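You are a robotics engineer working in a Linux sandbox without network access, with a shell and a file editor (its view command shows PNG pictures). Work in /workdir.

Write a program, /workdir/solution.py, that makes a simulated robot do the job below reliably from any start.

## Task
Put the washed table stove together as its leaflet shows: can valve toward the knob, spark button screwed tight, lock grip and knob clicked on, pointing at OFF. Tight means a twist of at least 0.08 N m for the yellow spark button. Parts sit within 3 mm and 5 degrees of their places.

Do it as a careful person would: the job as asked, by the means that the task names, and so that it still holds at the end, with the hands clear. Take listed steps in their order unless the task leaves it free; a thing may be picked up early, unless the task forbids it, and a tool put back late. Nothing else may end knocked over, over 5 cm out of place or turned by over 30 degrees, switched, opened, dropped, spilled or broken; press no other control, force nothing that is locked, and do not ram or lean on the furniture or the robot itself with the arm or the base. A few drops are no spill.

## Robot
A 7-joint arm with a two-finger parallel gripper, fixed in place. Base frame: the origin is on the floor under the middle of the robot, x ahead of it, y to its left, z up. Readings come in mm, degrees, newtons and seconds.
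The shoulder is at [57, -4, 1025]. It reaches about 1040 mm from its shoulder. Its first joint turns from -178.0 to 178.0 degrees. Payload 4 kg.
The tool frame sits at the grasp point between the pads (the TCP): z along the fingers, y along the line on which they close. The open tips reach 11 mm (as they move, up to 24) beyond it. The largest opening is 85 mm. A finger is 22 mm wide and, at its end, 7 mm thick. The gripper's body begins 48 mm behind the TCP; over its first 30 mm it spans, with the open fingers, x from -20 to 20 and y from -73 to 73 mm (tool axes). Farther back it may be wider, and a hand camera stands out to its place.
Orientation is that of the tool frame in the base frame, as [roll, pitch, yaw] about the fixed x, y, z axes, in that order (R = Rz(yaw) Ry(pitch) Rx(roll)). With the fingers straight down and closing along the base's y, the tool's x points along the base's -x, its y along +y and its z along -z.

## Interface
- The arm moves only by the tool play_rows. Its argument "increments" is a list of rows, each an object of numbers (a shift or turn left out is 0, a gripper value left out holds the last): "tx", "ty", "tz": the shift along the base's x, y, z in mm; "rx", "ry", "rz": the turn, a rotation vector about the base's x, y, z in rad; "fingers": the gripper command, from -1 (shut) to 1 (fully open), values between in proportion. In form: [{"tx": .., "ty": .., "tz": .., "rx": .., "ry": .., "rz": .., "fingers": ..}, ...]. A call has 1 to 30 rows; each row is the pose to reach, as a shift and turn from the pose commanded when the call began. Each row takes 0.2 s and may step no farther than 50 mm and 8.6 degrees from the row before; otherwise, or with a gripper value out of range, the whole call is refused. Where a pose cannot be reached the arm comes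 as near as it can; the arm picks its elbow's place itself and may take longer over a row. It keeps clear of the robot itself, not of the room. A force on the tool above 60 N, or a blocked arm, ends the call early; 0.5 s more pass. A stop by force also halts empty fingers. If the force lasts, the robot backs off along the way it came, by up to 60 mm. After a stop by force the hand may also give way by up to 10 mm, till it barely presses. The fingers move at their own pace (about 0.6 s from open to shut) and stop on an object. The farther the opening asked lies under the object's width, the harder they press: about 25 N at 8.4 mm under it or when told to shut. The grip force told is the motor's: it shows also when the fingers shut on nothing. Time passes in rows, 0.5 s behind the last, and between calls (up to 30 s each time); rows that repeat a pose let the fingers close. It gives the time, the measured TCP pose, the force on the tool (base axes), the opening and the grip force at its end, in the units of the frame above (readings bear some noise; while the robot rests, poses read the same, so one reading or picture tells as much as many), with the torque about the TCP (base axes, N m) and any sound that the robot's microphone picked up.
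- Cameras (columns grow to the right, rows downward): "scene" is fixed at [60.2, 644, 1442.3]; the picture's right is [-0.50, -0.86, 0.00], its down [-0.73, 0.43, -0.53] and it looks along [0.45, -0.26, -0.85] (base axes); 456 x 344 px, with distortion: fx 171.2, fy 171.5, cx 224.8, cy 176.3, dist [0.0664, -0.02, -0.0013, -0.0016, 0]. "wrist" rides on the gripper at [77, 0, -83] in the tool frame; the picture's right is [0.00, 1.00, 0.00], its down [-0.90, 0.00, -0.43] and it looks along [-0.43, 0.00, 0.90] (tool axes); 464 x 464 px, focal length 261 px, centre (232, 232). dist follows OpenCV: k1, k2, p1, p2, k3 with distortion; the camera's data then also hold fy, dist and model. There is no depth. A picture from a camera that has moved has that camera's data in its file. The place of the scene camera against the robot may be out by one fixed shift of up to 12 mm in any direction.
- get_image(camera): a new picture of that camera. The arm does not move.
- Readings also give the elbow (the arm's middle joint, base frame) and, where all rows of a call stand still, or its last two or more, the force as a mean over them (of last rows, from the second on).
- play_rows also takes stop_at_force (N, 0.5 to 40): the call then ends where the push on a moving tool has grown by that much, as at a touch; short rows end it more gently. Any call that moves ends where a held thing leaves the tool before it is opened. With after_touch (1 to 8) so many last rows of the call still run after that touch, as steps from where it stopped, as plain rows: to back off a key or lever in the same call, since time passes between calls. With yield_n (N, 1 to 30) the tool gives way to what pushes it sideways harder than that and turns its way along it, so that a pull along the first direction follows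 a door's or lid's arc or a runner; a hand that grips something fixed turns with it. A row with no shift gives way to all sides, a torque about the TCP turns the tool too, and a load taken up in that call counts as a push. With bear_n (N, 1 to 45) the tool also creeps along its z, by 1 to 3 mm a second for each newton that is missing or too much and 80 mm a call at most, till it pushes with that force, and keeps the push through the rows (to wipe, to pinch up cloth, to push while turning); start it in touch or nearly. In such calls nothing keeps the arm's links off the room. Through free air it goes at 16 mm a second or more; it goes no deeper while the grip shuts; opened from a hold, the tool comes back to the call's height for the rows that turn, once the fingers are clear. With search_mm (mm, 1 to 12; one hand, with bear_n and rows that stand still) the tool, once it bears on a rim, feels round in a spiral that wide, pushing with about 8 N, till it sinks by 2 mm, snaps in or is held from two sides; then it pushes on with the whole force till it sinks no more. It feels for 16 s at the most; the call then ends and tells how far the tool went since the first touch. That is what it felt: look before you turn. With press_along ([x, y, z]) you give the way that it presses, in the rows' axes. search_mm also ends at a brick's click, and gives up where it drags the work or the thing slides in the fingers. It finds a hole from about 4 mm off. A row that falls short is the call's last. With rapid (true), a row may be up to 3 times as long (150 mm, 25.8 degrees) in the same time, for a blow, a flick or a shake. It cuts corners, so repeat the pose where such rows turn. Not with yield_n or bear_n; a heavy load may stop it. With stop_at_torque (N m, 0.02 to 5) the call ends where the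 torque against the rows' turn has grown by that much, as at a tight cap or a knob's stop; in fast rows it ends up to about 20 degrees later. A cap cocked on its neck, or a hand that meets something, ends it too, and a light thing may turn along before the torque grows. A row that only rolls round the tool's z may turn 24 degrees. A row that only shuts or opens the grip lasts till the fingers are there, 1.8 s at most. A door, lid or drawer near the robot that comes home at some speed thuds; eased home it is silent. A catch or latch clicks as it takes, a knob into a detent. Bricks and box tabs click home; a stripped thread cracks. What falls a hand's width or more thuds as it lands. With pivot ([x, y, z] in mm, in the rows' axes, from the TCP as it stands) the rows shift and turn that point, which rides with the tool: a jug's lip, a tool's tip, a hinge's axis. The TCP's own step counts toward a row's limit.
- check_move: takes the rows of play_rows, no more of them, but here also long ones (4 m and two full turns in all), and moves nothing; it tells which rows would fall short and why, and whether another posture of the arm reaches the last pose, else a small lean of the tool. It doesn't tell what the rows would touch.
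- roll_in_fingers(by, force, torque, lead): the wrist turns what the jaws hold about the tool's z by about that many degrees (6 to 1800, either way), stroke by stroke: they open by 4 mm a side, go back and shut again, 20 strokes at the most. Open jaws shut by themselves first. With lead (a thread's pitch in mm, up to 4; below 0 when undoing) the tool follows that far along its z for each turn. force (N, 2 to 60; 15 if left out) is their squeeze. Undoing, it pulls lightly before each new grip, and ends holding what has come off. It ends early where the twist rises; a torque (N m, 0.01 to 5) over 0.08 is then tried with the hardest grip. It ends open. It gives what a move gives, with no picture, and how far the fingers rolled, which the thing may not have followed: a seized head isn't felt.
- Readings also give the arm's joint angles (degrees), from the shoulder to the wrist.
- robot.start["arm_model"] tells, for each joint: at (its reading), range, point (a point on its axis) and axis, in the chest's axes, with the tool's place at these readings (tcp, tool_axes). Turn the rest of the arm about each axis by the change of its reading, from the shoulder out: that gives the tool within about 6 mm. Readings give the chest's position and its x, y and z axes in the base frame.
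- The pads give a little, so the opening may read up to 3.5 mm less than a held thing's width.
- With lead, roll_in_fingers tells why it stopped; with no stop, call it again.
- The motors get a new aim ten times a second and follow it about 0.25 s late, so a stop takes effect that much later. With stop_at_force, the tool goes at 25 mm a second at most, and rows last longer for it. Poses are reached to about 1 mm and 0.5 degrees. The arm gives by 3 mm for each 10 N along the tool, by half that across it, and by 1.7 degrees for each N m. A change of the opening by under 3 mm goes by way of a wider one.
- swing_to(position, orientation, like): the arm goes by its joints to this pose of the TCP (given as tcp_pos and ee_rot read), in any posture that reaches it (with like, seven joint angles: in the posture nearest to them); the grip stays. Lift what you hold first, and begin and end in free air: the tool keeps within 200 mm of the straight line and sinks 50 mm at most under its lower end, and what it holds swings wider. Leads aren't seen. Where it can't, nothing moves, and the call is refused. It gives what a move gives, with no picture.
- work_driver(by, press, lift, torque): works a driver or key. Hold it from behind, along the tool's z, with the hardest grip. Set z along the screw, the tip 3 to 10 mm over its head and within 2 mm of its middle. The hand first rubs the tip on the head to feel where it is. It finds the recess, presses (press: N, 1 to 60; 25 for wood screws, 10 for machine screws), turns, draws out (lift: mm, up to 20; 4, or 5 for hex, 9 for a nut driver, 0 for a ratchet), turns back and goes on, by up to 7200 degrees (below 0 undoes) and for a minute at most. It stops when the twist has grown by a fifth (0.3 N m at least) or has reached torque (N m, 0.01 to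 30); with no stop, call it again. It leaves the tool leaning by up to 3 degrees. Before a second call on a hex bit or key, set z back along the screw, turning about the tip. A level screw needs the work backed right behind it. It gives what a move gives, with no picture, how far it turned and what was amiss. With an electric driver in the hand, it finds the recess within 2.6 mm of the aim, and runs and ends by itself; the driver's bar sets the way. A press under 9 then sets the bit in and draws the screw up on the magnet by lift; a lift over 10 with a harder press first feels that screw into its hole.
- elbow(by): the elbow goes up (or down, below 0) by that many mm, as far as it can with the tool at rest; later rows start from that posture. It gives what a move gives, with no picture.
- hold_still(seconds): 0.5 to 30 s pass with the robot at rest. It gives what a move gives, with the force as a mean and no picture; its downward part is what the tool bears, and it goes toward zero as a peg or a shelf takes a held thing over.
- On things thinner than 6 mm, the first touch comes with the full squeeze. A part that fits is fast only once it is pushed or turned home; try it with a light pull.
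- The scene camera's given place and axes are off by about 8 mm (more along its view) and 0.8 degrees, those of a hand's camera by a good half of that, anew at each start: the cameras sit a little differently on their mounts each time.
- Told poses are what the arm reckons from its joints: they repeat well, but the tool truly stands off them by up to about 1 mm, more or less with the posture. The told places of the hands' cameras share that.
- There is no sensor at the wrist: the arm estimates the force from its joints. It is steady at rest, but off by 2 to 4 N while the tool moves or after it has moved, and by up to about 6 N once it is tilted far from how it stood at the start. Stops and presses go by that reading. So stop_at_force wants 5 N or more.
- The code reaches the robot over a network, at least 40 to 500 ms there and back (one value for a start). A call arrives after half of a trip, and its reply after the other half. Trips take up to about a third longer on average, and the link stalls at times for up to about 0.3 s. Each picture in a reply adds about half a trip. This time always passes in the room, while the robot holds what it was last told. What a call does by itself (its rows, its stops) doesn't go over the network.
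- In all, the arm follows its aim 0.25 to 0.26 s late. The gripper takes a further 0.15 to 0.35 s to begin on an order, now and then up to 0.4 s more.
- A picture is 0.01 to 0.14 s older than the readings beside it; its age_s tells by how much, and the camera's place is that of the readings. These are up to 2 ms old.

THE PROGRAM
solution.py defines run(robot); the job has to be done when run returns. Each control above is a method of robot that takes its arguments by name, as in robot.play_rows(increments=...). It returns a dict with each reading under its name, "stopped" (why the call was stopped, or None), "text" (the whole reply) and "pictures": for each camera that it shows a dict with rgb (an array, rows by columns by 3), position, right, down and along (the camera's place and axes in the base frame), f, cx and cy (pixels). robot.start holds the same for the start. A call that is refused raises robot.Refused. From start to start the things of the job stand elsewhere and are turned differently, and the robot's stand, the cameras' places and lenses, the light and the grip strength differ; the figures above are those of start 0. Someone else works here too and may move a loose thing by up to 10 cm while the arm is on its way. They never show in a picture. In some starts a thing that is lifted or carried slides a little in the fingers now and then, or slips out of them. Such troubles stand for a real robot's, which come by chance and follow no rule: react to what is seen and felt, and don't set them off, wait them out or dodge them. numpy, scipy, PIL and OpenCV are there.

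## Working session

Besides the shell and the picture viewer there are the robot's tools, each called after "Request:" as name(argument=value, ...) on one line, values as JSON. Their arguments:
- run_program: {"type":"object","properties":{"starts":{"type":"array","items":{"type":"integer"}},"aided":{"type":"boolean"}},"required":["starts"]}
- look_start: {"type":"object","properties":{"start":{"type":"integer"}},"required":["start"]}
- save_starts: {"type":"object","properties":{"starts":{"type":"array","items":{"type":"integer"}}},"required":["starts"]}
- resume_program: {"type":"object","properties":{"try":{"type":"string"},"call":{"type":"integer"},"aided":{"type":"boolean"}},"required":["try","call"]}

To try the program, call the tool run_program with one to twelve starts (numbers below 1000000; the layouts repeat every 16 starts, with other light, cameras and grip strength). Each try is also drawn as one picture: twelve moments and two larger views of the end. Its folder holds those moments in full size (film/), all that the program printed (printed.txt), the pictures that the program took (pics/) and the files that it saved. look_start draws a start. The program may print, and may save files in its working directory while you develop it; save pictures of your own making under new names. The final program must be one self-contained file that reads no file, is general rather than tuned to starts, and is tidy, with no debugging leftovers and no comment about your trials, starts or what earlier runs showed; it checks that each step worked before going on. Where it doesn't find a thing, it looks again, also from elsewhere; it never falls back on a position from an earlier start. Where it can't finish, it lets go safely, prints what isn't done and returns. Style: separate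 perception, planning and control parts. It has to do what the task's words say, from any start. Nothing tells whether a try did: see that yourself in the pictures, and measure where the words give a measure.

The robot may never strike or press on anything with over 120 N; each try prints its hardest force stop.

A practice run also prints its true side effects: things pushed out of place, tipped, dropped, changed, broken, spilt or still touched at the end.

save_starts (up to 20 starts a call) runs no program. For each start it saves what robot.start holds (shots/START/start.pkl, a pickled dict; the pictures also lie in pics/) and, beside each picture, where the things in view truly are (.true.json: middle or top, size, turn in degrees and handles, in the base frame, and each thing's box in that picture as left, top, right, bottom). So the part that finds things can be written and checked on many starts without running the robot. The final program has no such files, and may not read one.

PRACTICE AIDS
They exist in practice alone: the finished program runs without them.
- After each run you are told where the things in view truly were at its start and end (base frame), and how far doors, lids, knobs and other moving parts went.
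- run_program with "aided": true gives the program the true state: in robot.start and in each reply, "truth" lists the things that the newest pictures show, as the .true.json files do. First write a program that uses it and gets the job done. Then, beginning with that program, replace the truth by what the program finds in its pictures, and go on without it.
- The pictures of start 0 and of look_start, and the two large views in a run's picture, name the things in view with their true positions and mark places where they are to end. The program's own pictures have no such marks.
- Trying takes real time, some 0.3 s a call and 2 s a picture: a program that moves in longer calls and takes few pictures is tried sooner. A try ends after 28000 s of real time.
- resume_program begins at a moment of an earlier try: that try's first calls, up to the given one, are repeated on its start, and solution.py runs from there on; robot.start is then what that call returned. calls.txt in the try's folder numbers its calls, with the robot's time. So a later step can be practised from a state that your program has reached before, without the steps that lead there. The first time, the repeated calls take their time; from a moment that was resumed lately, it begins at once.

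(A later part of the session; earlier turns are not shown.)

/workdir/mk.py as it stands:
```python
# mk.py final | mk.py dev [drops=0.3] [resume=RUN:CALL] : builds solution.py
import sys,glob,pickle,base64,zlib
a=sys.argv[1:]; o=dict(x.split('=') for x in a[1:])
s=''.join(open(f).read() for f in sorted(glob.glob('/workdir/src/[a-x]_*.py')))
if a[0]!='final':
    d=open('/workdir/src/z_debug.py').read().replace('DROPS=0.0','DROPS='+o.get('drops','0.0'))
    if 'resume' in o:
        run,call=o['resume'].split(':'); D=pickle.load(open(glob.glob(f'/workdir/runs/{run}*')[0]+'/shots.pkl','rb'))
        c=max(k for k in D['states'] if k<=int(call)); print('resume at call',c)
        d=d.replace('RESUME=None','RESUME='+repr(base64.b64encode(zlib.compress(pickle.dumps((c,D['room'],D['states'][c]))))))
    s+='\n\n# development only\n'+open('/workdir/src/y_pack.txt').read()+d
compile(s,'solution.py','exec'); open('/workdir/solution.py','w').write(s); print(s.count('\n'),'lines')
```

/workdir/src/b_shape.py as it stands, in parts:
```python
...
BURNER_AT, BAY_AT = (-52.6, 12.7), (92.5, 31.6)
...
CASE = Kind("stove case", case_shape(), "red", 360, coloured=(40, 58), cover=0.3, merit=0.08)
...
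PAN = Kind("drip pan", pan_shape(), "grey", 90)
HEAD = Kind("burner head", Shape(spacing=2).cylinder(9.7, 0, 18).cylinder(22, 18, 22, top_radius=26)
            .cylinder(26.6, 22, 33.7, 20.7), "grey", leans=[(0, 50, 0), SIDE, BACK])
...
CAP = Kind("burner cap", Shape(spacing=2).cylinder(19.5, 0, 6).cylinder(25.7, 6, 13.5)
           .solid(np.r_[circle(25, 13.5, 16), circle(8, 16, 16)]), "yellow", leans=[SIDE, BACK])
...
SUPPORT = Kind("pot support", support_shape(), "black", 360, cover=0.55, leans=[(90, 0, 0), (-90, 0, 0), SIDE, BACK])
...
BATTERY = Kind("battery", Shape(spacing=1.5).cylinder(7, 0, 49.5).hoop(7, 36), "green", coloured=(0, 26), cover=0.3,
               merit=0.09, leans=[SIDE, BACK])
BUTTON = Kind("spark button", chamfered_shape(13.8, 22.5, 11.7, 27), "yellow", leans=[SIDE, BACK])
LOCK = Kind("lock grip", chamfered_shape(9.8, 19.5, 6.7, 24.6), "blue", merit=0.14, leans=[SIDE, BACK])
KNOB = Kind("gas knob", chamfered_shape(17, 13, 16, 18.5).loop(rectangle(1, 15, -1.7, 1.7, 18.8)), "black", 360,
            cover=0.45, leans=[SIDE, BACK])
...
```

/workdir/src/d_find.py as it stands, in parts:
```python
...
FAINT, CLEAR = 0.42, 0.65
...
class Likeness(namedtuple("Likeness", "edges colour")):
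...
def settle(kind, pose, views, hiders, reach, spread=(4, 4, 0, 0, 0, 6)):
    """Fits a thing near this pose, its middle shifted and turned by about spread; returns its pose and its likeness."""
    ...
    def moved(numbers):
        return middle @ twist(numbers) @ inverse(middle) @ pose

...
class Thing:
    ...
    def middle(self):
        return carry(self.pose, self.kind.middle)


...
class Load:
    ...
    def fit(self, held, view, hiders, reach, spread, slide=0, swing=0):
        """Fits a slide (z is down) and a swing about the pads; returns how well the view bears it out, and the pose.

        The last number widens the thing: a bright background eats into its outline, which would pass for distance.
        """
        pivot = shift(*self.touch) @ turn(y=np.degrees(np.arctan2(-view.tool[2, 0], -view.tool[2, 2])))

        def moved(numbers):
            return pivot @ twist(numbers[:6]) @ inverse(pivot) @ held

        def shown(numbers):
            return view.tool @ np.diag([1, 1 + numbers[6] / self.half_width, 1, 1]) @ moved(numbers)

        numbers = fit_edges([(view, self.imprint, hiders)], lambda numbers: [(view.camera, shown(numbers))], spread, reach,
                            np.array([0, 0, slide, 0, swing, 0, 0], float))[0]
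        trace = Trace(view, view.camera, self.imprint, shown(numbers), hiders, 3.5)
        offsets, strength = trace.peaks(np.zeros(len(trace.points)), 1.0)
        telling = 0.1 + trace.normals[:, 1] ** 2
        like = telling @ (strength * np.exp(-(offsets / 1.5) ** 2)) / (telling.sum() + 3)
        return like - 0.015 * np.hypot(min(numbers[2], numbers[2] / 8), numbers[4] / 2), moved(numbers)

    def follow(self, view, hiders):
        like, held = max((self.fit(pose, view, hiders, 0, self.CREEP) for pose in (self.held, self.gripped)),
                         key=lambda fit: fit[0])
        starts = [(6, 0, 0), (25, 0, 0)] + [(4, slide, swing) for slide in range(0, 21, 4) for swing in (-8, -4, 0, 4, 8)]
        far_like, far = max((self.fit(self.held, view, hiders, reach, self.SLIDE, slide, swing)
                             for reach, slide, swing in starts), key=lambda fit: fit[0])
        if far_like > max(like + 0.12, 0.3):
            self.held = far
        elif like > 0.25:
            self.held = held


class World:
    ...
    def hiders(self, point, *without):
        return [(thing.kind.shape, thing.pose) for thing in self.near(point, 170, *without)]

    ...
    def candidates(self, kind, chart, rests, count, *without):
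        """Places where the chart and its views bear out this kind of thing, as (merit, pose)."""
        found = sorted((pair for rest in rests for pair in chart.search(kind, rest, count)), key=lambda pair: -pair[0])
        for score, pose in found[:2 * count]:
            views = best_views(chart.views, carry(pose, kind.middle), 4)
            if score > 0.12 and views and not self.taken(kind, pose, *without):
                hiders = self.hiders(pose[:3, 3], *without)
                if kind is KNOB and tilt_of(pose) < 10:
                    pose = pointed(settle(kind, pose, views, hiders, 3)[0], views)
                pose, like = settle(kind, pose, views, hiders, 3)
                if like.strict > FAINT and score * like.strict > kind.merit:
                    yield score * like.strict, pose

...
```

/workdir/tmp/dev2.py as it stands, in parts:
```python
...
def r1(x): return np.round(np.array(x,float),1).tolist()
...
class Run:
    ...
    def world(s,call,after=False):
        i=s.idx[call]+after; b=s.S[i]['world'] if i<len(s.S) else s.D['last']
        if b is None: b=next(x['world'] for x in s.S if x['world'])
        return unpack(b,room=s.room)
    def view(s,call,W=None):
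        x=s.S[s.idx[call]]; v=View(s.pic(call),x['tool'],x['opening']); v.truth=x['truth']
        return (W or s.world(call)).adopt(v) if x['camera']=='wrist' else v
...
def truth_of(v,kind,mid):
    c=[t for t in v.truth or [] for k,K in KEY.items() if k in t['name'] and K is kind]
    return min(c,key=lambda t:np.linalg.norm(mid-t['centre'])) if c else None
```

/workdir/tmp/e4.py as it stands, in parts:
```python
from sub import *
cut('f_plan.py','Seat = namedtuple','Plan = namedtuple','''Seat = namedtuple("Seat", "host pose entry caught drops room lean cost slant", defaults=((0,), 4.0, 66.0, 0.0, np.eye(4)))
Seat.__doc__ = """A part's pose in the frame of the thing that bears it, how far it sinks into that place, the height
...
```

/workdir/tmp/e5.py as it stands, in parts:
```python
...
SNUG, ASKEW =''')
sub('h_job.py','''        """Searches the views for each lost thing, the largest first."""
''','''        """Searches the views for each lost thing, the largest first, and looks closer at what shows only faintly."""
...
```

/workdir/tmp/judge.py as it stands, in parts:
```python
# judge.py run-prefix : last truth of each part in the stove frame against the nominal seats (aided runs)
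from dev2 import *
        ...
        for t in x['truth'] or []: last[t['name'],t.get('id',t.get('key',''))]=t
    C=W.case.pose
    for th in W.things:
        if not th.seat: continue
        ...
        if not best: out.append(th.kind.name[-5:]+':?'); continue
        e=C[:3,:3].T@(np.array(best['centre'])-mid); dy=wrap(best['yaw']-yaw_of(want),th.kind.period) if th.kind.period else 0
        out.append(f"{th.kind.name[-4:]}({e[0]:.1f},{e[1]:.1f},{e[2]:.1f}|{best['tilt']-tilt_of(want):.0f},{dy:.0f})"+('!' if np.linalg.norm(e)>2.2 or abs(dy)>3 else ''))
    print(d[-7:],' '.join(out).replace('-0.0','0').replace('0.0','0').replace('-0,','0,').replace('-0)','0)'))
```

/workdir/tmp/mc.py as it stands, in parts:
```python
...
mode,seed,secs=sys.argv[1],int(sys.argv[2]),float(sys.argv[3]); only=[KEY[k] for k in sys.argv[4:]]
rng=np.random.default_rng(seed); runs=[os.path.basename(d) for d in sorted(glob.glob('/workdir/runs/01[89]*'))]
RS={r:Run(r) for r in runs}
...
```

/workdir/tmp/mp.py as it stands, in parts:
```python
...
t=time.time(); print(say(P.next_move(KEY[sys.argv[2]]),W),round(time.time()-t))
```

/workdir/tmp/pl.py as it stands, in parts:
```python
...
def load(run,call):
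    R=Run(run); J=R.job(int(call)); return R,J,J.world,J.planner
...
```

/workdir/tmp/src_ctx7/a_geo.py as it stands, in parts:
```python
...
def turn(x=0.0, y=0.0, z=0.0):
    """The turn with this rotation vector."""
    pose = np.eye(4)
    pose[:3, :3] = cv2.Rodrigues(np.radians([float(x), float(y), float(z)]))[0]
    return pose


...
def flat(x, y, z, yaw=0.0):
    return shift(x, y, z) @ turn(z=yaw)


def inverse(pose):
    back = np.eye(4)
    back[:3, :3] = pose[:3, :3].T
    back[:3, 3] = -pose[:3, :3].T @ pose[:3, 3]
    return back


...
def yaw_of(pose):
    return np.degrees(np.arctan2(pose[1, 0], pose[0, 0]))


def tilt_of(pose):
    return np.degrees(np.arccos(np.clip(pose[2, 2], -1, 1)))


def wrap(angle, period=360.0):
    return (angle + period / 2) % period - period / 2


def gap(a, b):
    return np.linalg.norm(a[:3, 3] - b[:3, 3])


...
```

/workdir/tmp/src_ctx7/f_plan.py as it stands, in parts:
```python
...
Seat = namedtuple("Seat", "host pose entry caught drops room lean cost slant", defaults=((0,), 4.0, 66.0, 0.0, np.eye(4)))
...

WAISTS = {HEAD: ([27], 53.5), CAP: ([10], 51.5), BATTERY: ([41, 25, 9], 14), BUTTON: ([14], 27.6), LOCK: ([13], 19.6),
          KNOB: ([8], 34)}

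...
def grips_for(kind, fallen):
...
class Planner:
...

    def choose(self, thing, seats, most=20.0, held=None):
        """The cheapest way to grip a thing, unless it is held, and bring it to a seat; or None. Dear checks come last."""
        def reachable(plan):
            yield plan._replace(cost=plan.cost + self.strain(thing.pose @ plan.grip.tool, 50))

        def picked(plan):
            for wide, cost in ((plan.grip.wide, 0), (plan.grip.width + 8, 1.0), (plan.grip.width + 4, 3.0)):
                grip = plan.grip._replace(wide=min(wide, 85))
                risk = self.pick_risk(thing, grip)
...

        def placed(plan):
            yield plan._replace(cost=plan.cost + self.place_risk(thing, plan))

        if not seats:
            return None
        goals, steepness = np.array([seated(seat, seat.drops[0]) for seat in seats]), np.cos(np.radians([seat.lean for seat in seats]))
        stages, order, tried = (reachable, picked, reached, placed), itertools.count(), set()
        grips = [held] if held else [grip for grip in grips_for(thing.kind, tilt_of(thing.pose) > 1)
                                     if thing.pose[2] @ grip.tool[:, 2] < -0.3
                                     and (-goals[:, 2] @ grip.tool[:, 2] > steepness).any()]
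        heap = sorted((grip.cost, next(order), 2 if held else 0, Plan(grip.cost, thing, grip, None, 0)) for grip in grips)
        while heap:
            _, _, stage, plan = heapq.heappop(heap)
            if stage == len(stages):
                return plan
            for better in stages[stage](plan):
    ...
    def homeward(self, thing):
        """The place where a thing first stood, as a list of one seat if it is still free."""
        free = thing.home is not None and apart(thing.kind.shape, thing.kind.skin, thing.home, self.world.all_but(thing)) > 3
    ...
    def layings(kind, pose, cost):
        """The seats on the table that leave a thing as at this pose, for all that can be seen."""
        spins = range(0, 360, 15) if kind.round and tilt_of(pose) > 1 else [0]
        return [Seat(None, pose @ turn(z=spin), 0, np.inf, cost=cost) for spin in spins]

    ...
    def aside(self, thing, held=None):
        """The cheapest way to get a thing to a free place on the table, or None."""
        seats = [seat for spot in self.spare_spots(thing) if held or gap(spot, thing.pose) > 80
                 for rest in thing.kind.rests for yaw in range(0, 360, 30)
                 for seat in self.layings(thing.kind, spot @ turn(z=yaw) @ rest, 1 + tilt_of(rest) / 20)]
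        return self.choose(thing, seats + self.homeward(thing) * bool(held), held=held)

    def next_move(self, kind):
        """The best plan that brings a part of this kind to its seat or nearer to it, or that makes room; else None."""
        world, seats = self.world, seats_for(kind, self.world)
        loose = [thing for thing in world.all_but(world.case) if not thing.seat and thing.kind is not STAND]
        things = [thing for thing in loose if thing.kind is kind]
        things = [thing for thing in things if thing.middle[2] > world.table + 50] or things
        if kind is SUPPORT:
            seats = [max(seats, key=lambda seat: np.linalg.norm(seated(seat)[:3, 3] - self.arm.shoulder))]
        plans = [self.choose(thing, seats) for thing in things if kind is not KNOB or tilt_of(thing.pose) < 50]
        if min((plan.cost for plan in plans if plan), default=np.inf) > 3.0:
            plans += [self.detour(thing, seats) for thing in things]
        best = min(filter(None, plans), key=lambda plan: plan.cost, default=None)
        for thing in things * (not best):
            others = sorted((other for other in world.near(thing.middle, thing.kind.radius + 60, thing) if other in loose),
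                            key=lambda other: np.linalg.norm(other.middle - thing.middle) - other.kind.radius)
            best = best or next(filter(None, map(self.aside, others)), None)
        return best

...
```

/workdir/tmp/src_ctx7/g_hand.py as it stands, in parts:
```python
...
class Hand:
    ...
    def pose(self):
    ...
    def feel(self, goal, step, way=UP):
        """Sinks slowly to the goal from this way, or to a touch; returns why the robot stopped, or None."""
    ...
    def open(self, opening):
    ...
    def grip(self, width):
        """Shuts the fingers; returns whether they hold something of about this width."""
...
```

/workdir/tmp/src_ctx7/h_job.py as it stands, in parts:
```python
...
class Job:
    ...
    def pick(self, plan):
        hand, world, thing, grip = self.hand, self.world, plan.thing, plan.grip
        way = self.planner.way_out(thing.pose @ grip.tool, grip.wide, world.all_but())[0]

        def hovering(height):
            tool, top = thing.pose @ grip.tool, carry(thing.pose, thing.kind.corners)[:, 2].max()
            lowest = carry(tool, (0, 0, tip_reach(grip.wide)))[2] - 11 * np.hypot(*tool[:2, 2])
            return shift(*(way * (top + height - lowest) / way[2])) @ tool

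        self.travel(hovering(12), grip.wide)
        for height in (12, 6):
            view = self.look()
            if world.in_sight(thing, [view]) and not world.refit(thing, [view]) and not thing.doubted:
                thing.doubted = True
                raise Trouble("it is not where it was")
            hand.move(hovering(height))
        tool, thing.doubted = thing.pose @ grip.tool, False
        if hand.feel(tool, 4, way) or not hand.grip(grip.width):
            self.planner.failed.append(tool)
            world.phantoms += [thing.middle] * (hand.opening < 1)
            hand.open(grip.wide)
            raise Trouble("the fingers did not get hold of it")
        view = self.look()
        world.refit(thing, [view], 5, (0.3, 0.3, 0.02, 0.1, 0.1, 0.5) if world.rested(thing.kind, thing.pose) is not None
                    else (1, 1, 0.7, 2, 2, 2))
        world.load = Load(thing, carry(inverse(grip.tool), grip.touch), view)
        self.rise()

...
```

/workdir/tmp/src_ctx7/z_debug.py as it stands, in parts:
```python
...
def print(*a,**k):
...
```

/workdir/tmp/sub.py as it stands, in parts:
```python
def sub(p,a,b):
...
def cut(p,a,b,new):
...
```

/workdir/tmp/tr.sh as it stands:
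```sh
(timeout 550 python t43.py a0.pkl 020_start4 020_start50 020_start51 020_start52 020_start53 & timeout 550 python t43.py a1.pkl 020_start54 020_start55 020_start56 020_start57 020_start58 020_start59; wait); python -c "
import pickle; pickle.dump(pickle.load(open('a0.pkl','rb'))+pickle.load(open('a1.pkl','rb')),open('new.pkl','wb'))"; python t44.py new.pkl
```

View /workdir/tmp/v.png

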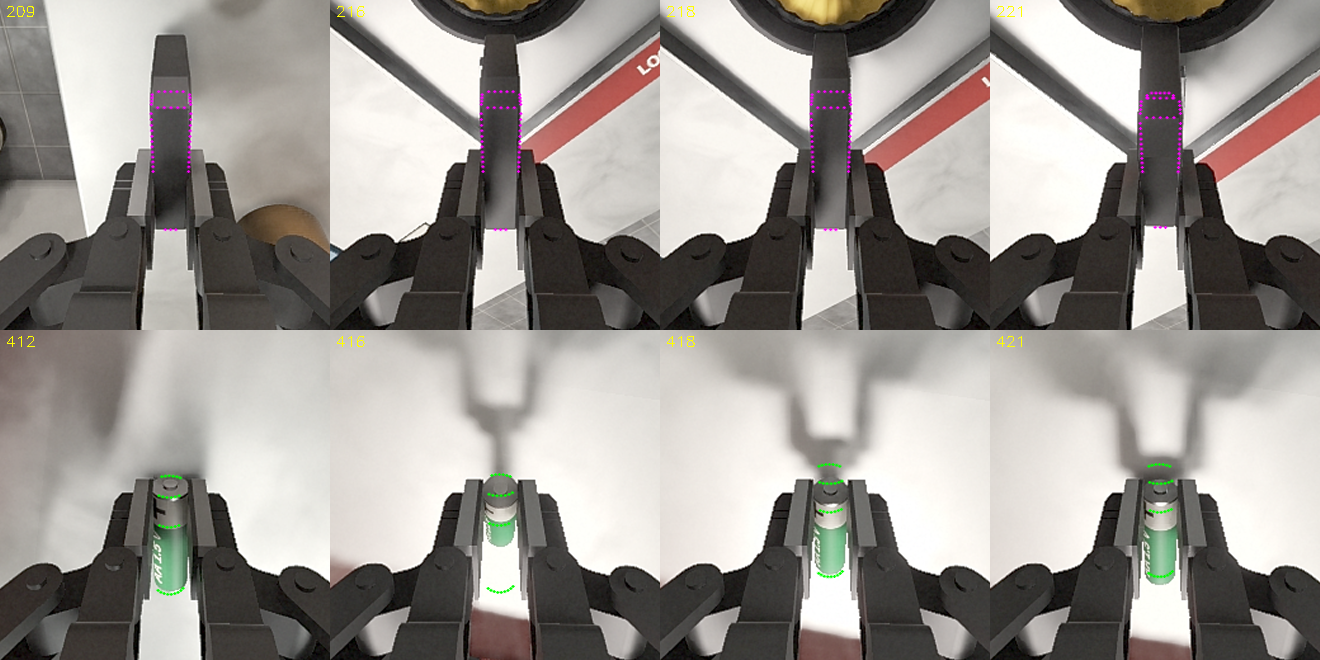

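```bash
cd /workdir; sed -n 1,216p src/d_find.py
```

```text
class Chart:
    """What several pictures agree on in level layers over a rectangle of the table: edges and colours."""
    CELL, LAYER = 3.0, 3.0

    def __init__(self, views, frame, half_x, half_y):
        self.views, self.layers = views, {}
        self.size = np.array([int(2 * half_x / self.CELL), int(2 * half_y / self.CELL)])
        self.corner = frame @ shift(-half_x, -half_y)

    def warp(self, view, image, level, fineness, border=cv2.BORDER_CONSTANT):
        """The image of a view, laid on a layer with so many samples along a cell."""
        seen, step = inverse(view.camera) @ self.corner @ shift(z=level * self.LAYER), self.CELL / fineness
        seen = seen @ shift((step - self.CELL) / 2, (step - self.CELL) / 2)
        lens = np.array([[view.focal, 0, view.centre[0]], [0, view.focal, view.centre[1]], [0, 0, 1]])
        return cv2.warpPerspective(image, lens @ (seen[:3, [0, 1, 3]] * [step, step, 1]), tuple(self.size * fineness),
                                   flags=cv2.INTER_LINEAR | cv2.WARP_INVERSE_MAP, borderMode=border)

    def weights(self, level):
        """How much each view counts in each cell: the more, the finer it shows the cell."""
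        if ("weights", level) not in self.layers:
            columns, rows = np.meshgrid(*(np.arange(count, dtype=np.float32) * self.CELL for count in self.size))
            weights = []
            for view in self.views:
                seen = (inverse(view.camera) @ self.corner @ shift(z=level * self.LAYER)).astype(np.float32)
                x, y, z = inverse(seen)[:3, 3].astype(np.float32)
                ahead = seen[2, 0] * columns + seen[2, 1] * rows + seen[2, 3] > 30
                steepness = z * z / ((columns - x) ** 2 + (rows - y) ** 2 + z * z)
                weights.append(self.warp(view, view.open_area(), level, 1) * ahead * steepness ** 1.5)
            total = sum(weights) + 0.15
            self.layers["weights", level] = [weight / total for weight in weights]
        return self.layers["weights", level]

    def edges(self, level):
        """The strength of edges times the cosine and the sine of twice the angle of their normals."""
        if ("edges", level) not in self.layers:
            total = np.zeros((2, *self.size[::-1]), np.float32)
            for view, weight in zip(self.views, self.weights(level // 4 * 4 + 2)):
                rows, columns = np.flatnonzero(weight.any(axis=1)), np.flatnonzero(weight.any(axis=0))
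                if not len(rows):
                    continue
                rows, columns = slice(rows[0], rows[-1] + 1), slice(columns[0], columns[-1] + 1)
                image = self.warp(view, view.colour, level, 2, cv2.BORDER_REPLICATE)
                image = image[2 * rows.start:2 * rows.stop, 2 * columns.start:2 * columns.stop]
                dx, dy = (cv2.Sobel(image, -1, 1 - k, k, scale=1 / 8) for k in (0, 1))
                xx, yy, xy = (cv2.transform(a * b, np.full((1, 3), 1 / 3)) for a, b in ((dx, dx), (dy, dy), (dx, dy)))
                strength = xx + yy + 5.0 ** 2
                for layer, part in zip(total, (xx - yy, 2 * xy)):
                    small = cv2.resize(part / strength, weight[rows, columns].shape[::-1], interpolation=cv2.INTER_AREA)
                    layer[rows, columns] += small * weight[rows, columns]
            self.layers["edges", level] = total
        return self.layers["edges", level]

    def tint(self, name, level):
        if (name, level) not in self.layers:
            self.layers[name, level] = sum(self.warp(view, view.tint(name), level, 1) * weight
                                           for view, weight in zip(self.views, self.weights(level // 4 * 4 + 2)))
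        return self.layers[name, level]

    def gather(self, terms):
        """For each cell the sum of weight times layer at so far from the cell, over (layer, offset, weight)."""
        total = np.zeros(self.size[::-1], np.float32)
        width, height = self.size
        for layer, (x, y), weight in terms:
            x, y = int(round(x / self.CELL)), int(round(y / self.CELL))
            if abs(x) < width and abs(y) < height:
                part = total[max(-y, 0):height - max(y, 0), max(-x, 0):width - max(x, 0)]
                cv2.scaleAdd(layer[max(y, 0):height + min(y, 0), max(x, 0):width + min(x, 0)], float(weight), part, part)
        return total

    @staticmethod
    def template(kind, rest):
        """Edge points of a resting thing, their directions and how well they show from above."""
        eyes = carry(inverse(rest), np.r_[circle(170, 350, 6), [[0, 0, 350]]])
        points, tangents = kind.shape.edges_from(eyes[-1])
        shown = np.mean([~kind.shape.hides(eye, points) for eye in eyes], axis=0)
        points, tangents = carry(rest, points), tangents @ rest[:3, :3].T
        chosen = some(np.flatnonzero((shown > 0.3) & (np.abs(tangents[:, 2]) < 0.85)), 150)
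        directions = np.arctan2(tangents[chosen, 1], tangents[chosen, 0])
        alike = np.cos(directions[:, None] - directions) ** 8 @ shown[chosen]
        weights = shown[chosen] / alike
        return points[chosen], directions, weights / weights.sum()

    def search(self, kind, rest, count):
        """The likeliest places of a kind of thing in this rest, as (score, pose)."""
        points, directions, weights = self.template(kind, rest)
        marks = carry(rest, kind.marks[:12])
        period = kind.period if tilt_of(rest) < 1 else 360
        steps = max(1, int(np.radians(period) * np.linalg.norm(points[:, :2], axis=1).max() / 4))
        best, best_yaw = np.zeros((2, *self.size[::-1]), np.float32)
        for yaw in np.arange(steps) * period / steps:
            terms = []
            for point, direction, weight in zip(carry(turn(z=yaw), points), directions + np.radians(yaw), weights):
                cosine, sine = self.edges(int(round(point[2] / self.LAYER)))
                terms += [(cosine, point[:2], -weight * np.cos(2 * direction)),
                          (sine, point[:2], -weight * np.sin(2 * direction))]
            colour = self.gather((self.tint(kind.tint, int(mark[2] / self.LAYER) // 2 * 2 + 1), mark[:2], 1 / len(marks))
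                                 for mark in carry(turn(z=yaw), marks))
            score = self.gather(terms) * np.minimum(colour / kind.cover, 1)
            best_yaw[score > best], best = yaw, np.maximum(best, score)
        rows, columns = np.nonzero((best == ndimage.maximum_filter(best, 5)) & (best > 0.02))
        order = np.argsort(-best[rows, columns])[:count]
        return [(best[row, column], self.corner @ flat(column * self.CELL, row * self.CELL, 0, best_yaw[row, column]) @ rest)
                for row, column in zip(rows[order], columns[order])]


class Volume:
    """What pictures show of new edges and of a kind's colour, in each cell of a box that stands on the table."""
    BINS = 8

    def __init__(self, kind, views, known, foot, span, height):
        self.kind, self.views, self.cell = kind, views, np.clip(kind.radius / 12, 2.5, 6.0)
        self.margin = int(kind.radius / self.cell) + 2
        self.counts = (np.array([height, 2 * span, 2 * span]) / self.cell).astype(int) + 2 * self.margin
        self.corner, self.middle = foot - [span, span, 0] - self.margin * self.cell, foot + [0, 0, height / 2]
        self.strides = np.array([1, self.counts[2], self.counts[2] * self.counts[1]])
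        cells = np.moveaxis(np.indices(self.counts, np.float32)[::-1], 0, -1).reshape(-1, self.counts[2], 3)
        self.edges, colour = [], 0
        for view in views:
            pixels = view.project(cells * self.cell + self.corner).astype(np.float32)
            slack = int(round(0.9 * self.cell * view.focal / np.linalg.norm(view.camera[:3, 3] - self.middle)))
            self.edges.append([cv2.remap(image, pixels, None, cv2.INTER_NEAREST).ravel()
                               for image in self.new_edges(view, known, slack)])
            colour += cv2.remap(view.tint(kind.tint) * view.open_area(), pixels, None, cv2.INTER_NEAREST).ravel()
        self.colour = np.uint8(2 * colour + 0.5)

    def bins(self, directions):
        return np.rint(np.arctan2(directions[..., 1], directions[..., 0]) / np.pi * self.BINS).astype(int) % self.BINS

    def new_edges(self, view, known, slack):
        """For each direction, from 0 to 4, how clear an edge that no known thing accounts for is near each pixel."""
        smooth = cv2.GaussianBlur(np.sqrt(view.colour + 10), (0, 0), 0.8)
        dx, dy = (cv2.Sobel(smooth, -1, 1 - k, k, scale=1 / 8) for k in (0, 1))
        xx, yy, xy = (cv2.blur((a * b).mean(axis=2), (3, 3)) for a, b in ((dx, dx), (dy, dy), (dx, dy)))
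        old = np.zeros((self.BINS, *xx.shape), np.uint8)
        for shape, pose in known:
            trace = Trace(view, view.camera, shape, pose, [other for other in known if other[1] is not pose], 1)
            along = trace.normals[:, ::-1] * [1, -1] * 0.6 * shape.spacing / np.linalg.norm(trace.pixel_steps[:, :1], axis=2)
            for pixel, step, k in zip(trace.pixels, along, self.bins(along)):
                cv2.line(old[k], *(np.rint(pixel + side * step).astype(int).tolist() for side in (-1, 1)), 1, 3)
        round_ = cv2.getStructuringElement(cv2.MORPH_ELLIPSE, (2 * slack + 1,) * 2)
        for k in range(self.BINS):
            angle = 2 * np.pi * k / self.BINS
            agreement = ((yy - xx) * np.cos(angle) - 2 * xy * np.sin(angle)) / (xx + yy + 0.12 ** 2)
            fresh = view.open_area() * (1 - 0.7 * (old[k] | old[k - 1] | old[(k + 1) % self.BINS]))
            yield np.uint8(4 * cv2.dilate(np.float32(ramp(agreement, 0.25, 0.85) * fresh), round_) + 0.5)

    def terms(self, pose):
        """Pairs of a volume and of the point of a thing at this pose that should find something in it."""
        shape, terms = self.kind.shape, [(self.colour, mark) for mark in carry(pose, self.kind.marks[:8])]
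        for view, edges in zip(self.views, self.edges):
            eye = carry(inverse(pose), view.camera[:3, 3])
            points, tangents = (some(array, 110) for array in shape.edges_from(eye))
            shown = ~shape.hides(eye, points)
            points, ends = (carry(pose, some(array[shown], 40)) for array in (points, points + tangents))
            terms += [(edges[k], point) for k, point in zip(self.bins(view.project(ends) - view.project(points)), points)]
        return terms

    def search(self, attitude):
        """The likeliest place of the thing in this orientation, as (score, pose)."""
        pose = shift(*self.middle) @ attitude @ shift(*-self.kind.middle)
        lowest = self.margin + int((self.middle[2] - carry(pose, self.kind.corners)[:, 2].min()) / self.cell)
        first, levels = self.strides @ (self.margin, self.margin, lowest), max(self.counts[0] - self.margin - lowest - 1, 1)
        total, terms = np.zeros(levels * self.strides[2], np.uint16), self.terms(pose)
        starts = first + np.rint((np.array([point for _, point in terms]) - self.middle) / self.cell).astype(int) @ self.strides
        parts = [volume[start:start + len(total)] for (volume, _), start in zip(terms, starts)]
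        for k in range(0, len(parts), 30):
            total += functools.reduce(operator.iadd, parts[k + 1:k + 30], parts[k].copy())
        total = total.reshape(levels, *self.counts[1:])[:, :-2 * self.margin, :-2 * self.margin]
        z, y, x = np.unravel_index(total.argmax(), total.shape)
        place = self.corner + self.cell * np.array([x + self.margin, y + self.margin, z + lowest])
        return total[z, y, x] / (4 * len(terms)), shift(*(place - self.middle)) @ pose


TABLE_GUESS = 740.0
FAINT, CLEAR = 0.42, 0.65
SNUG, ASKEW = (0.5, 0.5, 0.15, 0.3, 0.3, 1), (2, 2, 2, 3, 3, 3)


class Likeness(namedtuple("Likeness", "edges colour")):
    @property
    def strict(self):
        return self.edges * self.colour

    @property
    def mild(self):
        """The measure for a thing that is expected there: a near lamp or a shadow may take its colour."""
        return self.edges * (0.7 + 0.3 * self.colour)


def likeness(kind, pose, views, hiders, counts):
    """From 0 to 1, how well the edges in the views bear out a thing at this pose, and how well its colour does."""
    marks, colours = carry(pose, kind.marks), []
    for view in views:
        pixels = view.project(marks)
        shown = view.inside(pixels) & (sample(view.open_area(), pixels[None])[0] > 0.9)
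        for shape, place in hiders:
            shown &= ~shape.hides(carry(inverse(place), view.camera[:3, 3]), carry(inverse(place), marks))
        colours.extend(sample(view.tint(kind.tint), pixels[None])[0][shown])
    edges = counts[:, 1].sum() / (counts[:, 0].sum() + 10)
    return Likeness(edges, min(1.0, (np.sum(colours) / kind.cover + 1) / (len(colours) + 1)))


def settle(kind, pose, views, hiders, reach, spread=(4, 4, 0, 0, 0, 6)):
    """Fits a thing near this pose, its middle shifted and turned by about spread; returns its pose and its likeness."""
    spread, middle = np.array(spread, float), shift(*carry(pose, kind.middle))
    if not kind.period and tilt_of(pose) < 10:
        spread[5] = 0

    def moved(numbers):
        return middle @ twist(numbers) @ inverse(middle) @ pose

    numbers, _, counts = fit_edges([(view, kind.shape, hiders + view.load) for view in views],
                                   lambda numbers: [(view.camera, moved(numbers)) for view in views], spread, reach)
    return moved(numbers), likeness(kind, moved(numbers), views, hiders, counts)
```

```bash
cd /workdir/tmp; cat > t45.py <<'E'
# supports: believed vs flipped likeness in the pick views
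from dev2 import *
for d in sorted(d for a in sys.argv[1:] for d in glob.glob(f'/workdir/runs/{a}*')):
    R=Run(os.path.basename(d)); out=[]
    for i,c in enumerate(R.calls[:-1]):
        x=R.S[i]
        if not x['world'] or x['tag']!='pot support': continue
        W=R.world(c)
        if W.load or not R.world(c,True).load: continue
        th0=R.world(c,True).load.thing; row=[]
        for k in (R.calls[i-2],R.calls[i-1],c):
            W=R.world(k); v=R.view(k,W); th=min((t for t in W.things if t.kind is SUPPORT),key=lambda t:gap(t.pose,th0.pose)); h=W.hiders(th.middle,th)
            a=settle(SUPPORT,th.pose,[v],h,8)[1]; b=settle(SUPPORT,th.pose@turn(z=180),[v],h,8)[1]; row.append(f'{a.edges:.2f}/{b.edges:.2f}')
        tr=truth_of(v,SUPPORT,th.middle); out.append(' '.join(row)+f" y{wrap(yaw_of(th.pose)-tr['yaw']):.0f}")
    print(d[-2:],' | '.join(out),flush=True)
E
OMP_NUM_THREADS=1 timeout 500 python t45.py 020
```

```text
48 0.70/0.65 0.78/0.77 0.56/0.23 y-0 | 0.82/0.60 0.87/0.55 0.74/0.32 y-1 | 0.65/0.56 0.62/0.56 0.66/0.47 y-0 | 0.85/0.38 0.82/0.32 0.78/0.38 y-1
49 0.77/0.65 0.76/0.75 0.37/0.18 y-0 | 0.79/0.53 0.83/0.54 0.66/0.37 y0 | 0.82/0.75 0.84/0.73 0.70/0.20 y0 | 0.74/0.68 0.85/0.56 0.72/0.29 y0
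50 0.74/0.67 0.52/0.54 0.52/0.40 y-0 | 0.73/0.66 0.80/0.48 0.56/0.26 y1 | 0.69/0.58 0.82/0.61 0.66/0.38 y0 | 0.82/0.74 0.81/0.68 0.72/0.24 y-0
51 0.87/0.73 0.66/0.47 0.49/0.51 y-0 | 0.81/0.45 0.86/0.57 0.69/0.30 y0 | 0.65/0.51 0.53/0.48 0.70/0.52 y-0 | 0.66/0.49 0.77/0.59 0.70/0.38 y-0
52 0.76/0.65 0.59/0.44 0.51/0.29 y-0 | 0.82/0.44 0.78/0.50 0.61/0.21 y-1 | 0.75/0.66 0.81/0.51 0.64/0.34 y0 | 0.75/0.42 0.75/0.38 0.59/0.27 y-1
53 0.57/0.45 0.60/0.57 0.60/0.39 y-0 | 0.74/0.40 0.77/0.36 0.74/0.32 y1 | 0.81/0.74 0.81/0.67 0.68/0.30 y-0 | 0.63/0.58 0.79/0.51 0.62/0.29 y-0
54 0.82/0.75 0.82/0.71 0.66/0.25 y0 | 0.70/0.42 0.83/0.46 0.62/0.32 y-0 | 0.82/0.64 0.76/0.46 0.63/0.12 y0 | 0.82/0.70 0.79/0.51 0.52/0.19 y-0
55 0.80/0.70 0.53/0.45 0.45/0.50 y-0 | 0.86/0.51 0.77/0.42 0.62/0.26 y0 | 0.53/0.60 0.55/0.47 0.60/0.55 y-0 | 0.77/0.66 0.83/0.48 0.73/0.29 y-0 | 0.85/0.69 0.58/0.52 0.55/0.41 y-0 | 0.78/0.65 0.76/0.49 0.59/0.23 y-0
56 0.86/0.75 0.91/0.76 0.83/0.39 y-0 | 0.63/0.54 0.77/0.42 0.69/0.27 y-1 | 0.52/0.59 0.69/0.80 0.54/0.78 y-180 | 0.58/0.50 0.77/0.66 0.78/0.44 y0 | 0.90/0.44 0.89/0.42 0.87/0.41 y-0
57 0.77/0.71 0.80/0.75 0.70/0.37 y-0 | 0.79/0.69 0.72/0.43 0.66/0.28 y0 | 0.81/0.70 0.81/0.66 0.60/0.35 y0 | 0.74/0.57 0.76/0.68 0.70/0.44 y-0
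58 0.78/0.47 0.80/0.41 0.66/0.30 y0 | 0.64/0.57 0.81/0.40 0.71/0.26 y-0 | 0.77/0.63 0.86/0.47 0.71/0.32 y0 | 0.79/0.77 0.77/0.60 0.80/0.41 y0
59 0.73/0.60 0.84/0.71 0.54/0.31 y-0 | 0.74/0.43 0.80/0.45 0.51/0.35 y0 | 0.83/0.68 0.84/0.50 0.72/0.41 y0 | 0.84/0.75 0.85/0.56 0.69/0.20 y-1
```

```bash
cd /workdir/tmp; cat > e2.py <<'E'
from sub import *
cut('d_find.py',"        starts = [(6, 0, 0), (25, 0, 0)]","        if far_like > max","""        starts = [(6, 0, 0), (25, 0, 0)] + [(4, *start) for start in itertools.product((0, 4, 8), range(-8, 9, 4))]
        if like < 0.45:
            starts += [(4, *start) for start in itertools.product(range(0, 21, 4), range(-30, 31, 6))]
        far_like, far = max((self.fit(self.held, view, hiders, reach, self.SLIDE, slide, swing)
                             for reach, slide, swing in starts), key=lambda fit: fit[0])
""")
sub('d_find.py',"return like - 0.015 * np.hypot(min(numbers[2], numbers[2] / 8), numbers[4] / 2), moved(numbers)",
"return like - 0.015 * np.hypot(min(numbers[2], numbers[2] / 4), 1.4 * np.sqrt(abs(numbers[4]))), moved(numbers)")
sub('d_find.py',"""                pose, like = settle(kind, pose, views, hiders, 3)
                if like.strict > FAINT and""","""                pose, like = max((settle(kind, pose @ turn(z=yaw), views, hiders, 3)
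                                  for yaw in ((0, 180) if kind is SUPPORT else (0,))), key=lambda fit: fit[1].strict)
                if like.strict > FAINT and""")
E
python e2.py; export OMP_NUM_THREADS=1; bash tr.sh; cat t22.py
```

```text
new.pkl 604 time 0.18
  drip pan      n= 38 pts 436/363 med 1.11 p90 1.53 tilt90 0.4 bad 
  burner head   n= 40 pts 182/132 med 1.22 p90 1.81 tilt90 1.0 bad 
  burner cap    n= 37 pts 86/71 med 1.16 p90 1.75 tilt90 1.0 bad 
  wind ring     n= 36 pts 143/99 med 1.00 p90 1.71 tilt90 0.8 bad 
  pot support   n=164 pts 46/22 med 1.16 p90 2.11 tilt90 0.9 bad 55:266=6 55:268=6 55:271=4 56:216=5 56:218=5 56:221=10 56:224=12
  can cradle    n= 37 pts 217/163 med 1.22 p90 1.60 tilt90 0.4 bad 
  gas can       n= 38 pts 151/82 med 1.23 p90 1.92 tilt90 0.4 bad 
  can cover     n= 46 pts 101/87 med 1.06 p90 1.80 tilt90 0.4 bad 
  battery       n= 39 pts 72/26 med 1.75 p90 2.27 tilt90 0.9 bad 56:416=3 56:418=4 56:421=5
  spark button  n= 46 pts 101/96 med 0.94 p90 1.60 tilt90 0.5 bad 
  lock grip     n= 37 pts 69/52 med 1.15 p90 2.10 tilt90 1.8 bad 
  gas knob      n= 46 pts 92/63 med 1.50 p90 2.17 tilt90 0.8 bad 
# replay the survey of recorded runs; list the merit of each true thing and the best false one
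from dev2 import *
import time
def survey_views(R):
    n=next(i for i,x in enumerate(R.S) if x['world'] and unpack(x['world'],room=None).things)
    W=R.world(R.calls[n]); W0=World(W.mount,W.case.pose)
    return W0,[R.view(c,W0) for c,x in zip(R.calls[:n],R.S) if x['camera']=='wrist']
if __name__=='__main__':
  for name in sys.argv[1:]:
    R=Run(name); W,views=survey_views(R); T={}
    for v in views:
        for t in v.truth or []: T[t['name'],tuple(np.round(np.array(t['centre'])/5))]=t
    chart=Chart(views,W.case.pose@shift(50,-50),640,360); print(name,len(views))
    for kind in LOOSE:
        found=sorted((pair for rest in kind.usual_rests for pair in chart.search(kind,rest,8)),key=lambda p:-p[0]); out=[]
        for rank,(score,pose) in enumerate(found[:8]):
            vs=best_views(views,carry(pose,kind.middle),4)
            if not vs: continue
            if kind is KNOB: pose=pointed(settle(kind,pose,vs,W.hiders(pose[:3,3]),3)[0],vs)
            pose,like=settle(kind,pose,vs,W.hiders(pose[:3,3]),3); mid=carry(pose,kind.middle)
            true=any(k in t['name'] and K is kind and np.linalg.norm(mid-t['centre'])<8 for t in T.values() for k,K in KEY.items())
            if true or score*like.strict>0.6*kind.merit: out.append(f"{'T' if true else 'f'}{rank}:{score:.2f}*{like.edges:.2f}*{like.colour:.2f}={score*like.strict:.2f}/{len(vs)}")
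        print('  ',kind.name,kind.merit,*out)
```

```bash
cd /workdir/tmp; cat > t46.py <<'E'
# pan against case, fitted in the same view
from dev2 import *
for d in sorted(d for a in sys.argv[1:] for d in glob.glob(f'/workdir/runs/{a}*')):
    R=Run(os.path.basename(d)); out=[]; first=None
    for i,c in enumerate(R.calls[:-1]):
        x=R.S[i]
        if not x['world'] or x['tag'] not in('drip pan','burner head','burner cap','wind ring'): continue
        W=R.world(c); pan=next((t for t in W.things if t.kind is PAN),None)
        if not pan or W.load or np.linalg.norm(pan.middle-W.case.middle)>80: continue
        v=R.view(c,W)
        if np.linalg.norm(v.tool[:2,3]-pan.middle[:2])>60: continue
        cp,cl=settle(CASE,W.case.pose,[v],W.hiders(W.case.middle,W.case),5,(1,1,0,0,0,0.3)); pp,pl=settle(PAN,pan.pose,[v],W.hiders(pan.middle,pan),6,(2,2,.3,.3,.3,.5))
        out.append(f"{r1((inverse(cp)@pp)[:2,3]-BURNER_AT)}")
        tp,tc=truth_of(v,PAN,pan.middle),truth_of(v,CASE,W.case.middle)
    print(d[-2:],*out,'truth',r1(cp[:2,:2].T@(np.array(tp['centre'])-tc['centre'])[:2]-BURNER_AT),flush=True)
E
OMP_NUM_THREADS=1 timeout 500 python t46.py 020
```

```text
48 [-0.3, 0.6] [-0.2, 0.9] [-0.4, 0.6] [-0.8, 0.3] truth [-0.5, 0.1]
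49 [-0.6, 0.3] [0.1, -0.1] [0.1, -0.2] [-0.6, 0.0] truth [-0.2, 0.4]
50 [-0.3, -1.4] [-0.5, -1.1] [-0.5, -1.0] [-0.6, -1.1] truth [-1.2, -1.0]
51 [-1.0, 0.6] [-1.3, 0.4] [-1.2, 0.5] [-1.4, 0.4] truth [-2.4, 0.6]
52 [-0.4, -1.2] [1.5, -1.1] [-0.4, -1.1] [-0.6, -1.2] truth [0.3, -0.4]
53 [0.2, 0.1] [0.1, 0.1] [0.4, 0.4] [0.1, 0.1] truth [0.9, 0.5]
54 [-0.3, -0.2] [-0.6, -0.0] [-0.6, -0.1] [-0.8, -0.3] truth [-1.0, -0.5]
55 [-0.7, 0.0] [-0.4, -0.3] [-0.6, -0.2] [-0.7, -0.0] [-0.8, -0.1] truth [-0.5, -0.2]
56 [-0.9, 0.1] [-1.3, -0.3] [-1.0, -0.0] [-0.5, 0.2] truth [-0.8, 0.1]
57 [0.7, -0.0] [0.8, 0.1] [1.0, -0.0] [0.5, -0.1] truth [1.1, -0.2]
58 [0.8, -0.4] [1.0, -0.3] [0.9, -0.3] [0.6, -0.4] truth [0.8, 0.1]
59 [-0.6, -0.9] [-0.7, -1.1] [-0.6, -0.8] [-0.8, -0.9] truth [-0.6, -0.4]
```

```bash
cd /workdir/tmp; python - <<'E'
s=open('judge.py').read()
s=s.replace("    C=W.case.pose\n","    tc=[t for x in R.S for t in x['truth'] or [] if 'stove case' in t['name']][-1]; C=flat(*tc['centre'][:2],740,yaw_of(W.case.pose))\n")
s=s.replace("dy=wrap(best['yaw']-yaw_of(want),","dy=wrap(best['yaw']-yaw_of(want)-90*(th.kind is KNOB),")
s=s.replace("""out.append(f"{th.kind.name[-4:]}({e[0]:.1f},{e[1]:.1f},{e[2]:.1f}|{best['tilt']-tilt_of(want):.0f},{dy:.0f})"+('!' if np.linalg.norm(e)>2.2 or abs(dy)>3 else ''))""",
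"""out+=[f"{th.kind.name[-4:]}({e[0]:.1f},{e[1]:.1f},{e[2]:.1f}|{best['tilt']-tilt_of(want):.0f},{dy:.0f})"]*bool(np.linalg.norm(e)>1.9 or abs(dy)>2 or abs(best['tilt']-tilt_of(want))>2)""")
open('judge.py','w').write(s)
E
cat > e3.py <<'E'
from sub import *
sub('f_plan.py',"""WAISTS = {HEAD: ([27], 53.5), CAP: ([10], 51.5), BATTERY: ([41, 25, 9], 14), BUTTON: ([14], 27.6), LOCK: ([13], 19.6),
          KNOB: ([8], 34)}""","""WAISTS = {HEAD: ([27], 53.5), CAP: ([10], 51.5), BATTERY: ([41, 25, 9], 14), BUTTON: ([14, 7], 27.6),
          LOCK: ([13, 6], 19.6), KNOB: ([8], 34)}""")
sub('f_plan.py',"""        spins = range(0, 360, 15) if kind.round and tilt_of(pose) > 1 else [0]
        return [Seat(None, pose @ turn(z=spin), 0, np.inf, cost=cost) for spin in spins]""",
"""        spins, drops = (range(0, 360, 15), (0, 3)) if kind.round and tilt_of(pose) > 1 else ([0], (0,))
        return [Seat(None, pose @ turn(z=spin), 0, np.inf, drops, cost=cost) for spin in spins]""")
sub('f_plan.py',"def choose(self, thing, seats, most=20.0, held=None):","def choose(self, thing, seats, most=20.0, held=None, anyhow=False):")
sub('f_plan.py',"grips_for(thing.kind, tilt_of(thing.pose) > 1)","grips_for(thing.kind, anyhow or tilt_of(thing.pose) > 1)")
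sub('f_plan.py',"self.homeward(thing) * bool(held), held=held)","self.homeward(thing) * bool(held), held=held, anyhow=True)")
sub('f_plan.py',"best = best or next(filter(None, map(self.aside, others)), None)","best = best or next(filter(None, map(self.aside, [thing] + others)), None)")
sub('h_job.py',"        if hand.feel(tool, 4, way) or not hand.grip(grip.width):","        if hand.feel(tool, 4, way) and gap(hand.pose, tool) > 2.5 or not hand.grip(grip.width):")
E
python e3.py; export OMP_NUM_THREADS=1; timeout 300 python judge.py 020 & timeout 300 python pl.py 020_start49 587; wait; sed -i "s/runs\/01\[89\]\*/runs\/020*/" mc.py; cat mp.py
```

```text
start48 
start49 
start50 
start51 ring(-2.4,-0.8,0.5|0,0) port(-2.7,-0.6,0.5|0,0) port(-2.2,-0.6,0.5|0,0) port(-2.0,-0.4,0.5|0,0)
start52 ring(0.4,-1.8,0.5|0,0)
start53 
start54 
start55 port(2.2,1.2,0.5|0,0)
start56 ring(1.4,2.1,0.5|0,0)
start57 
start58 
start59 
lock grip cost 12.8 grip 1.1 w19.6/37.6 lean 40>50 tilt 180>90 drop 3 TO TABLE [318.3, -181.8, 12.3]>[360.0, -125.0, 9.8] 8
shoulder [220.2, -603.2, 284.6]
from pl import *
r,state=pickle.load(open(sys.argv[1],'rb')); J=unpack(state,room=Run(r).room); W,P=J.world,J.planner
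t=time.time(); print(say(P.next_move(KEY[sys.argv[2]]),W),round(time.time()-t))
```

```bash
cd /workdir/tmp; export OMP_NUM_THREADS=1; rm -f mc/*; nohup python mc.py fall 11 3300 > mc11.txt 2>&1 &
cd /workdir/tmp; OMP_NUM_THREADS=1 nohup python mc.py fall 12 3300 "lock grip" spark "gas knob" battery "burner cap" "burner head" > mc12.txt 2>&1 &
cd /workdir; python mk.py dev drops=0.15
```

```text
2280 lines
```

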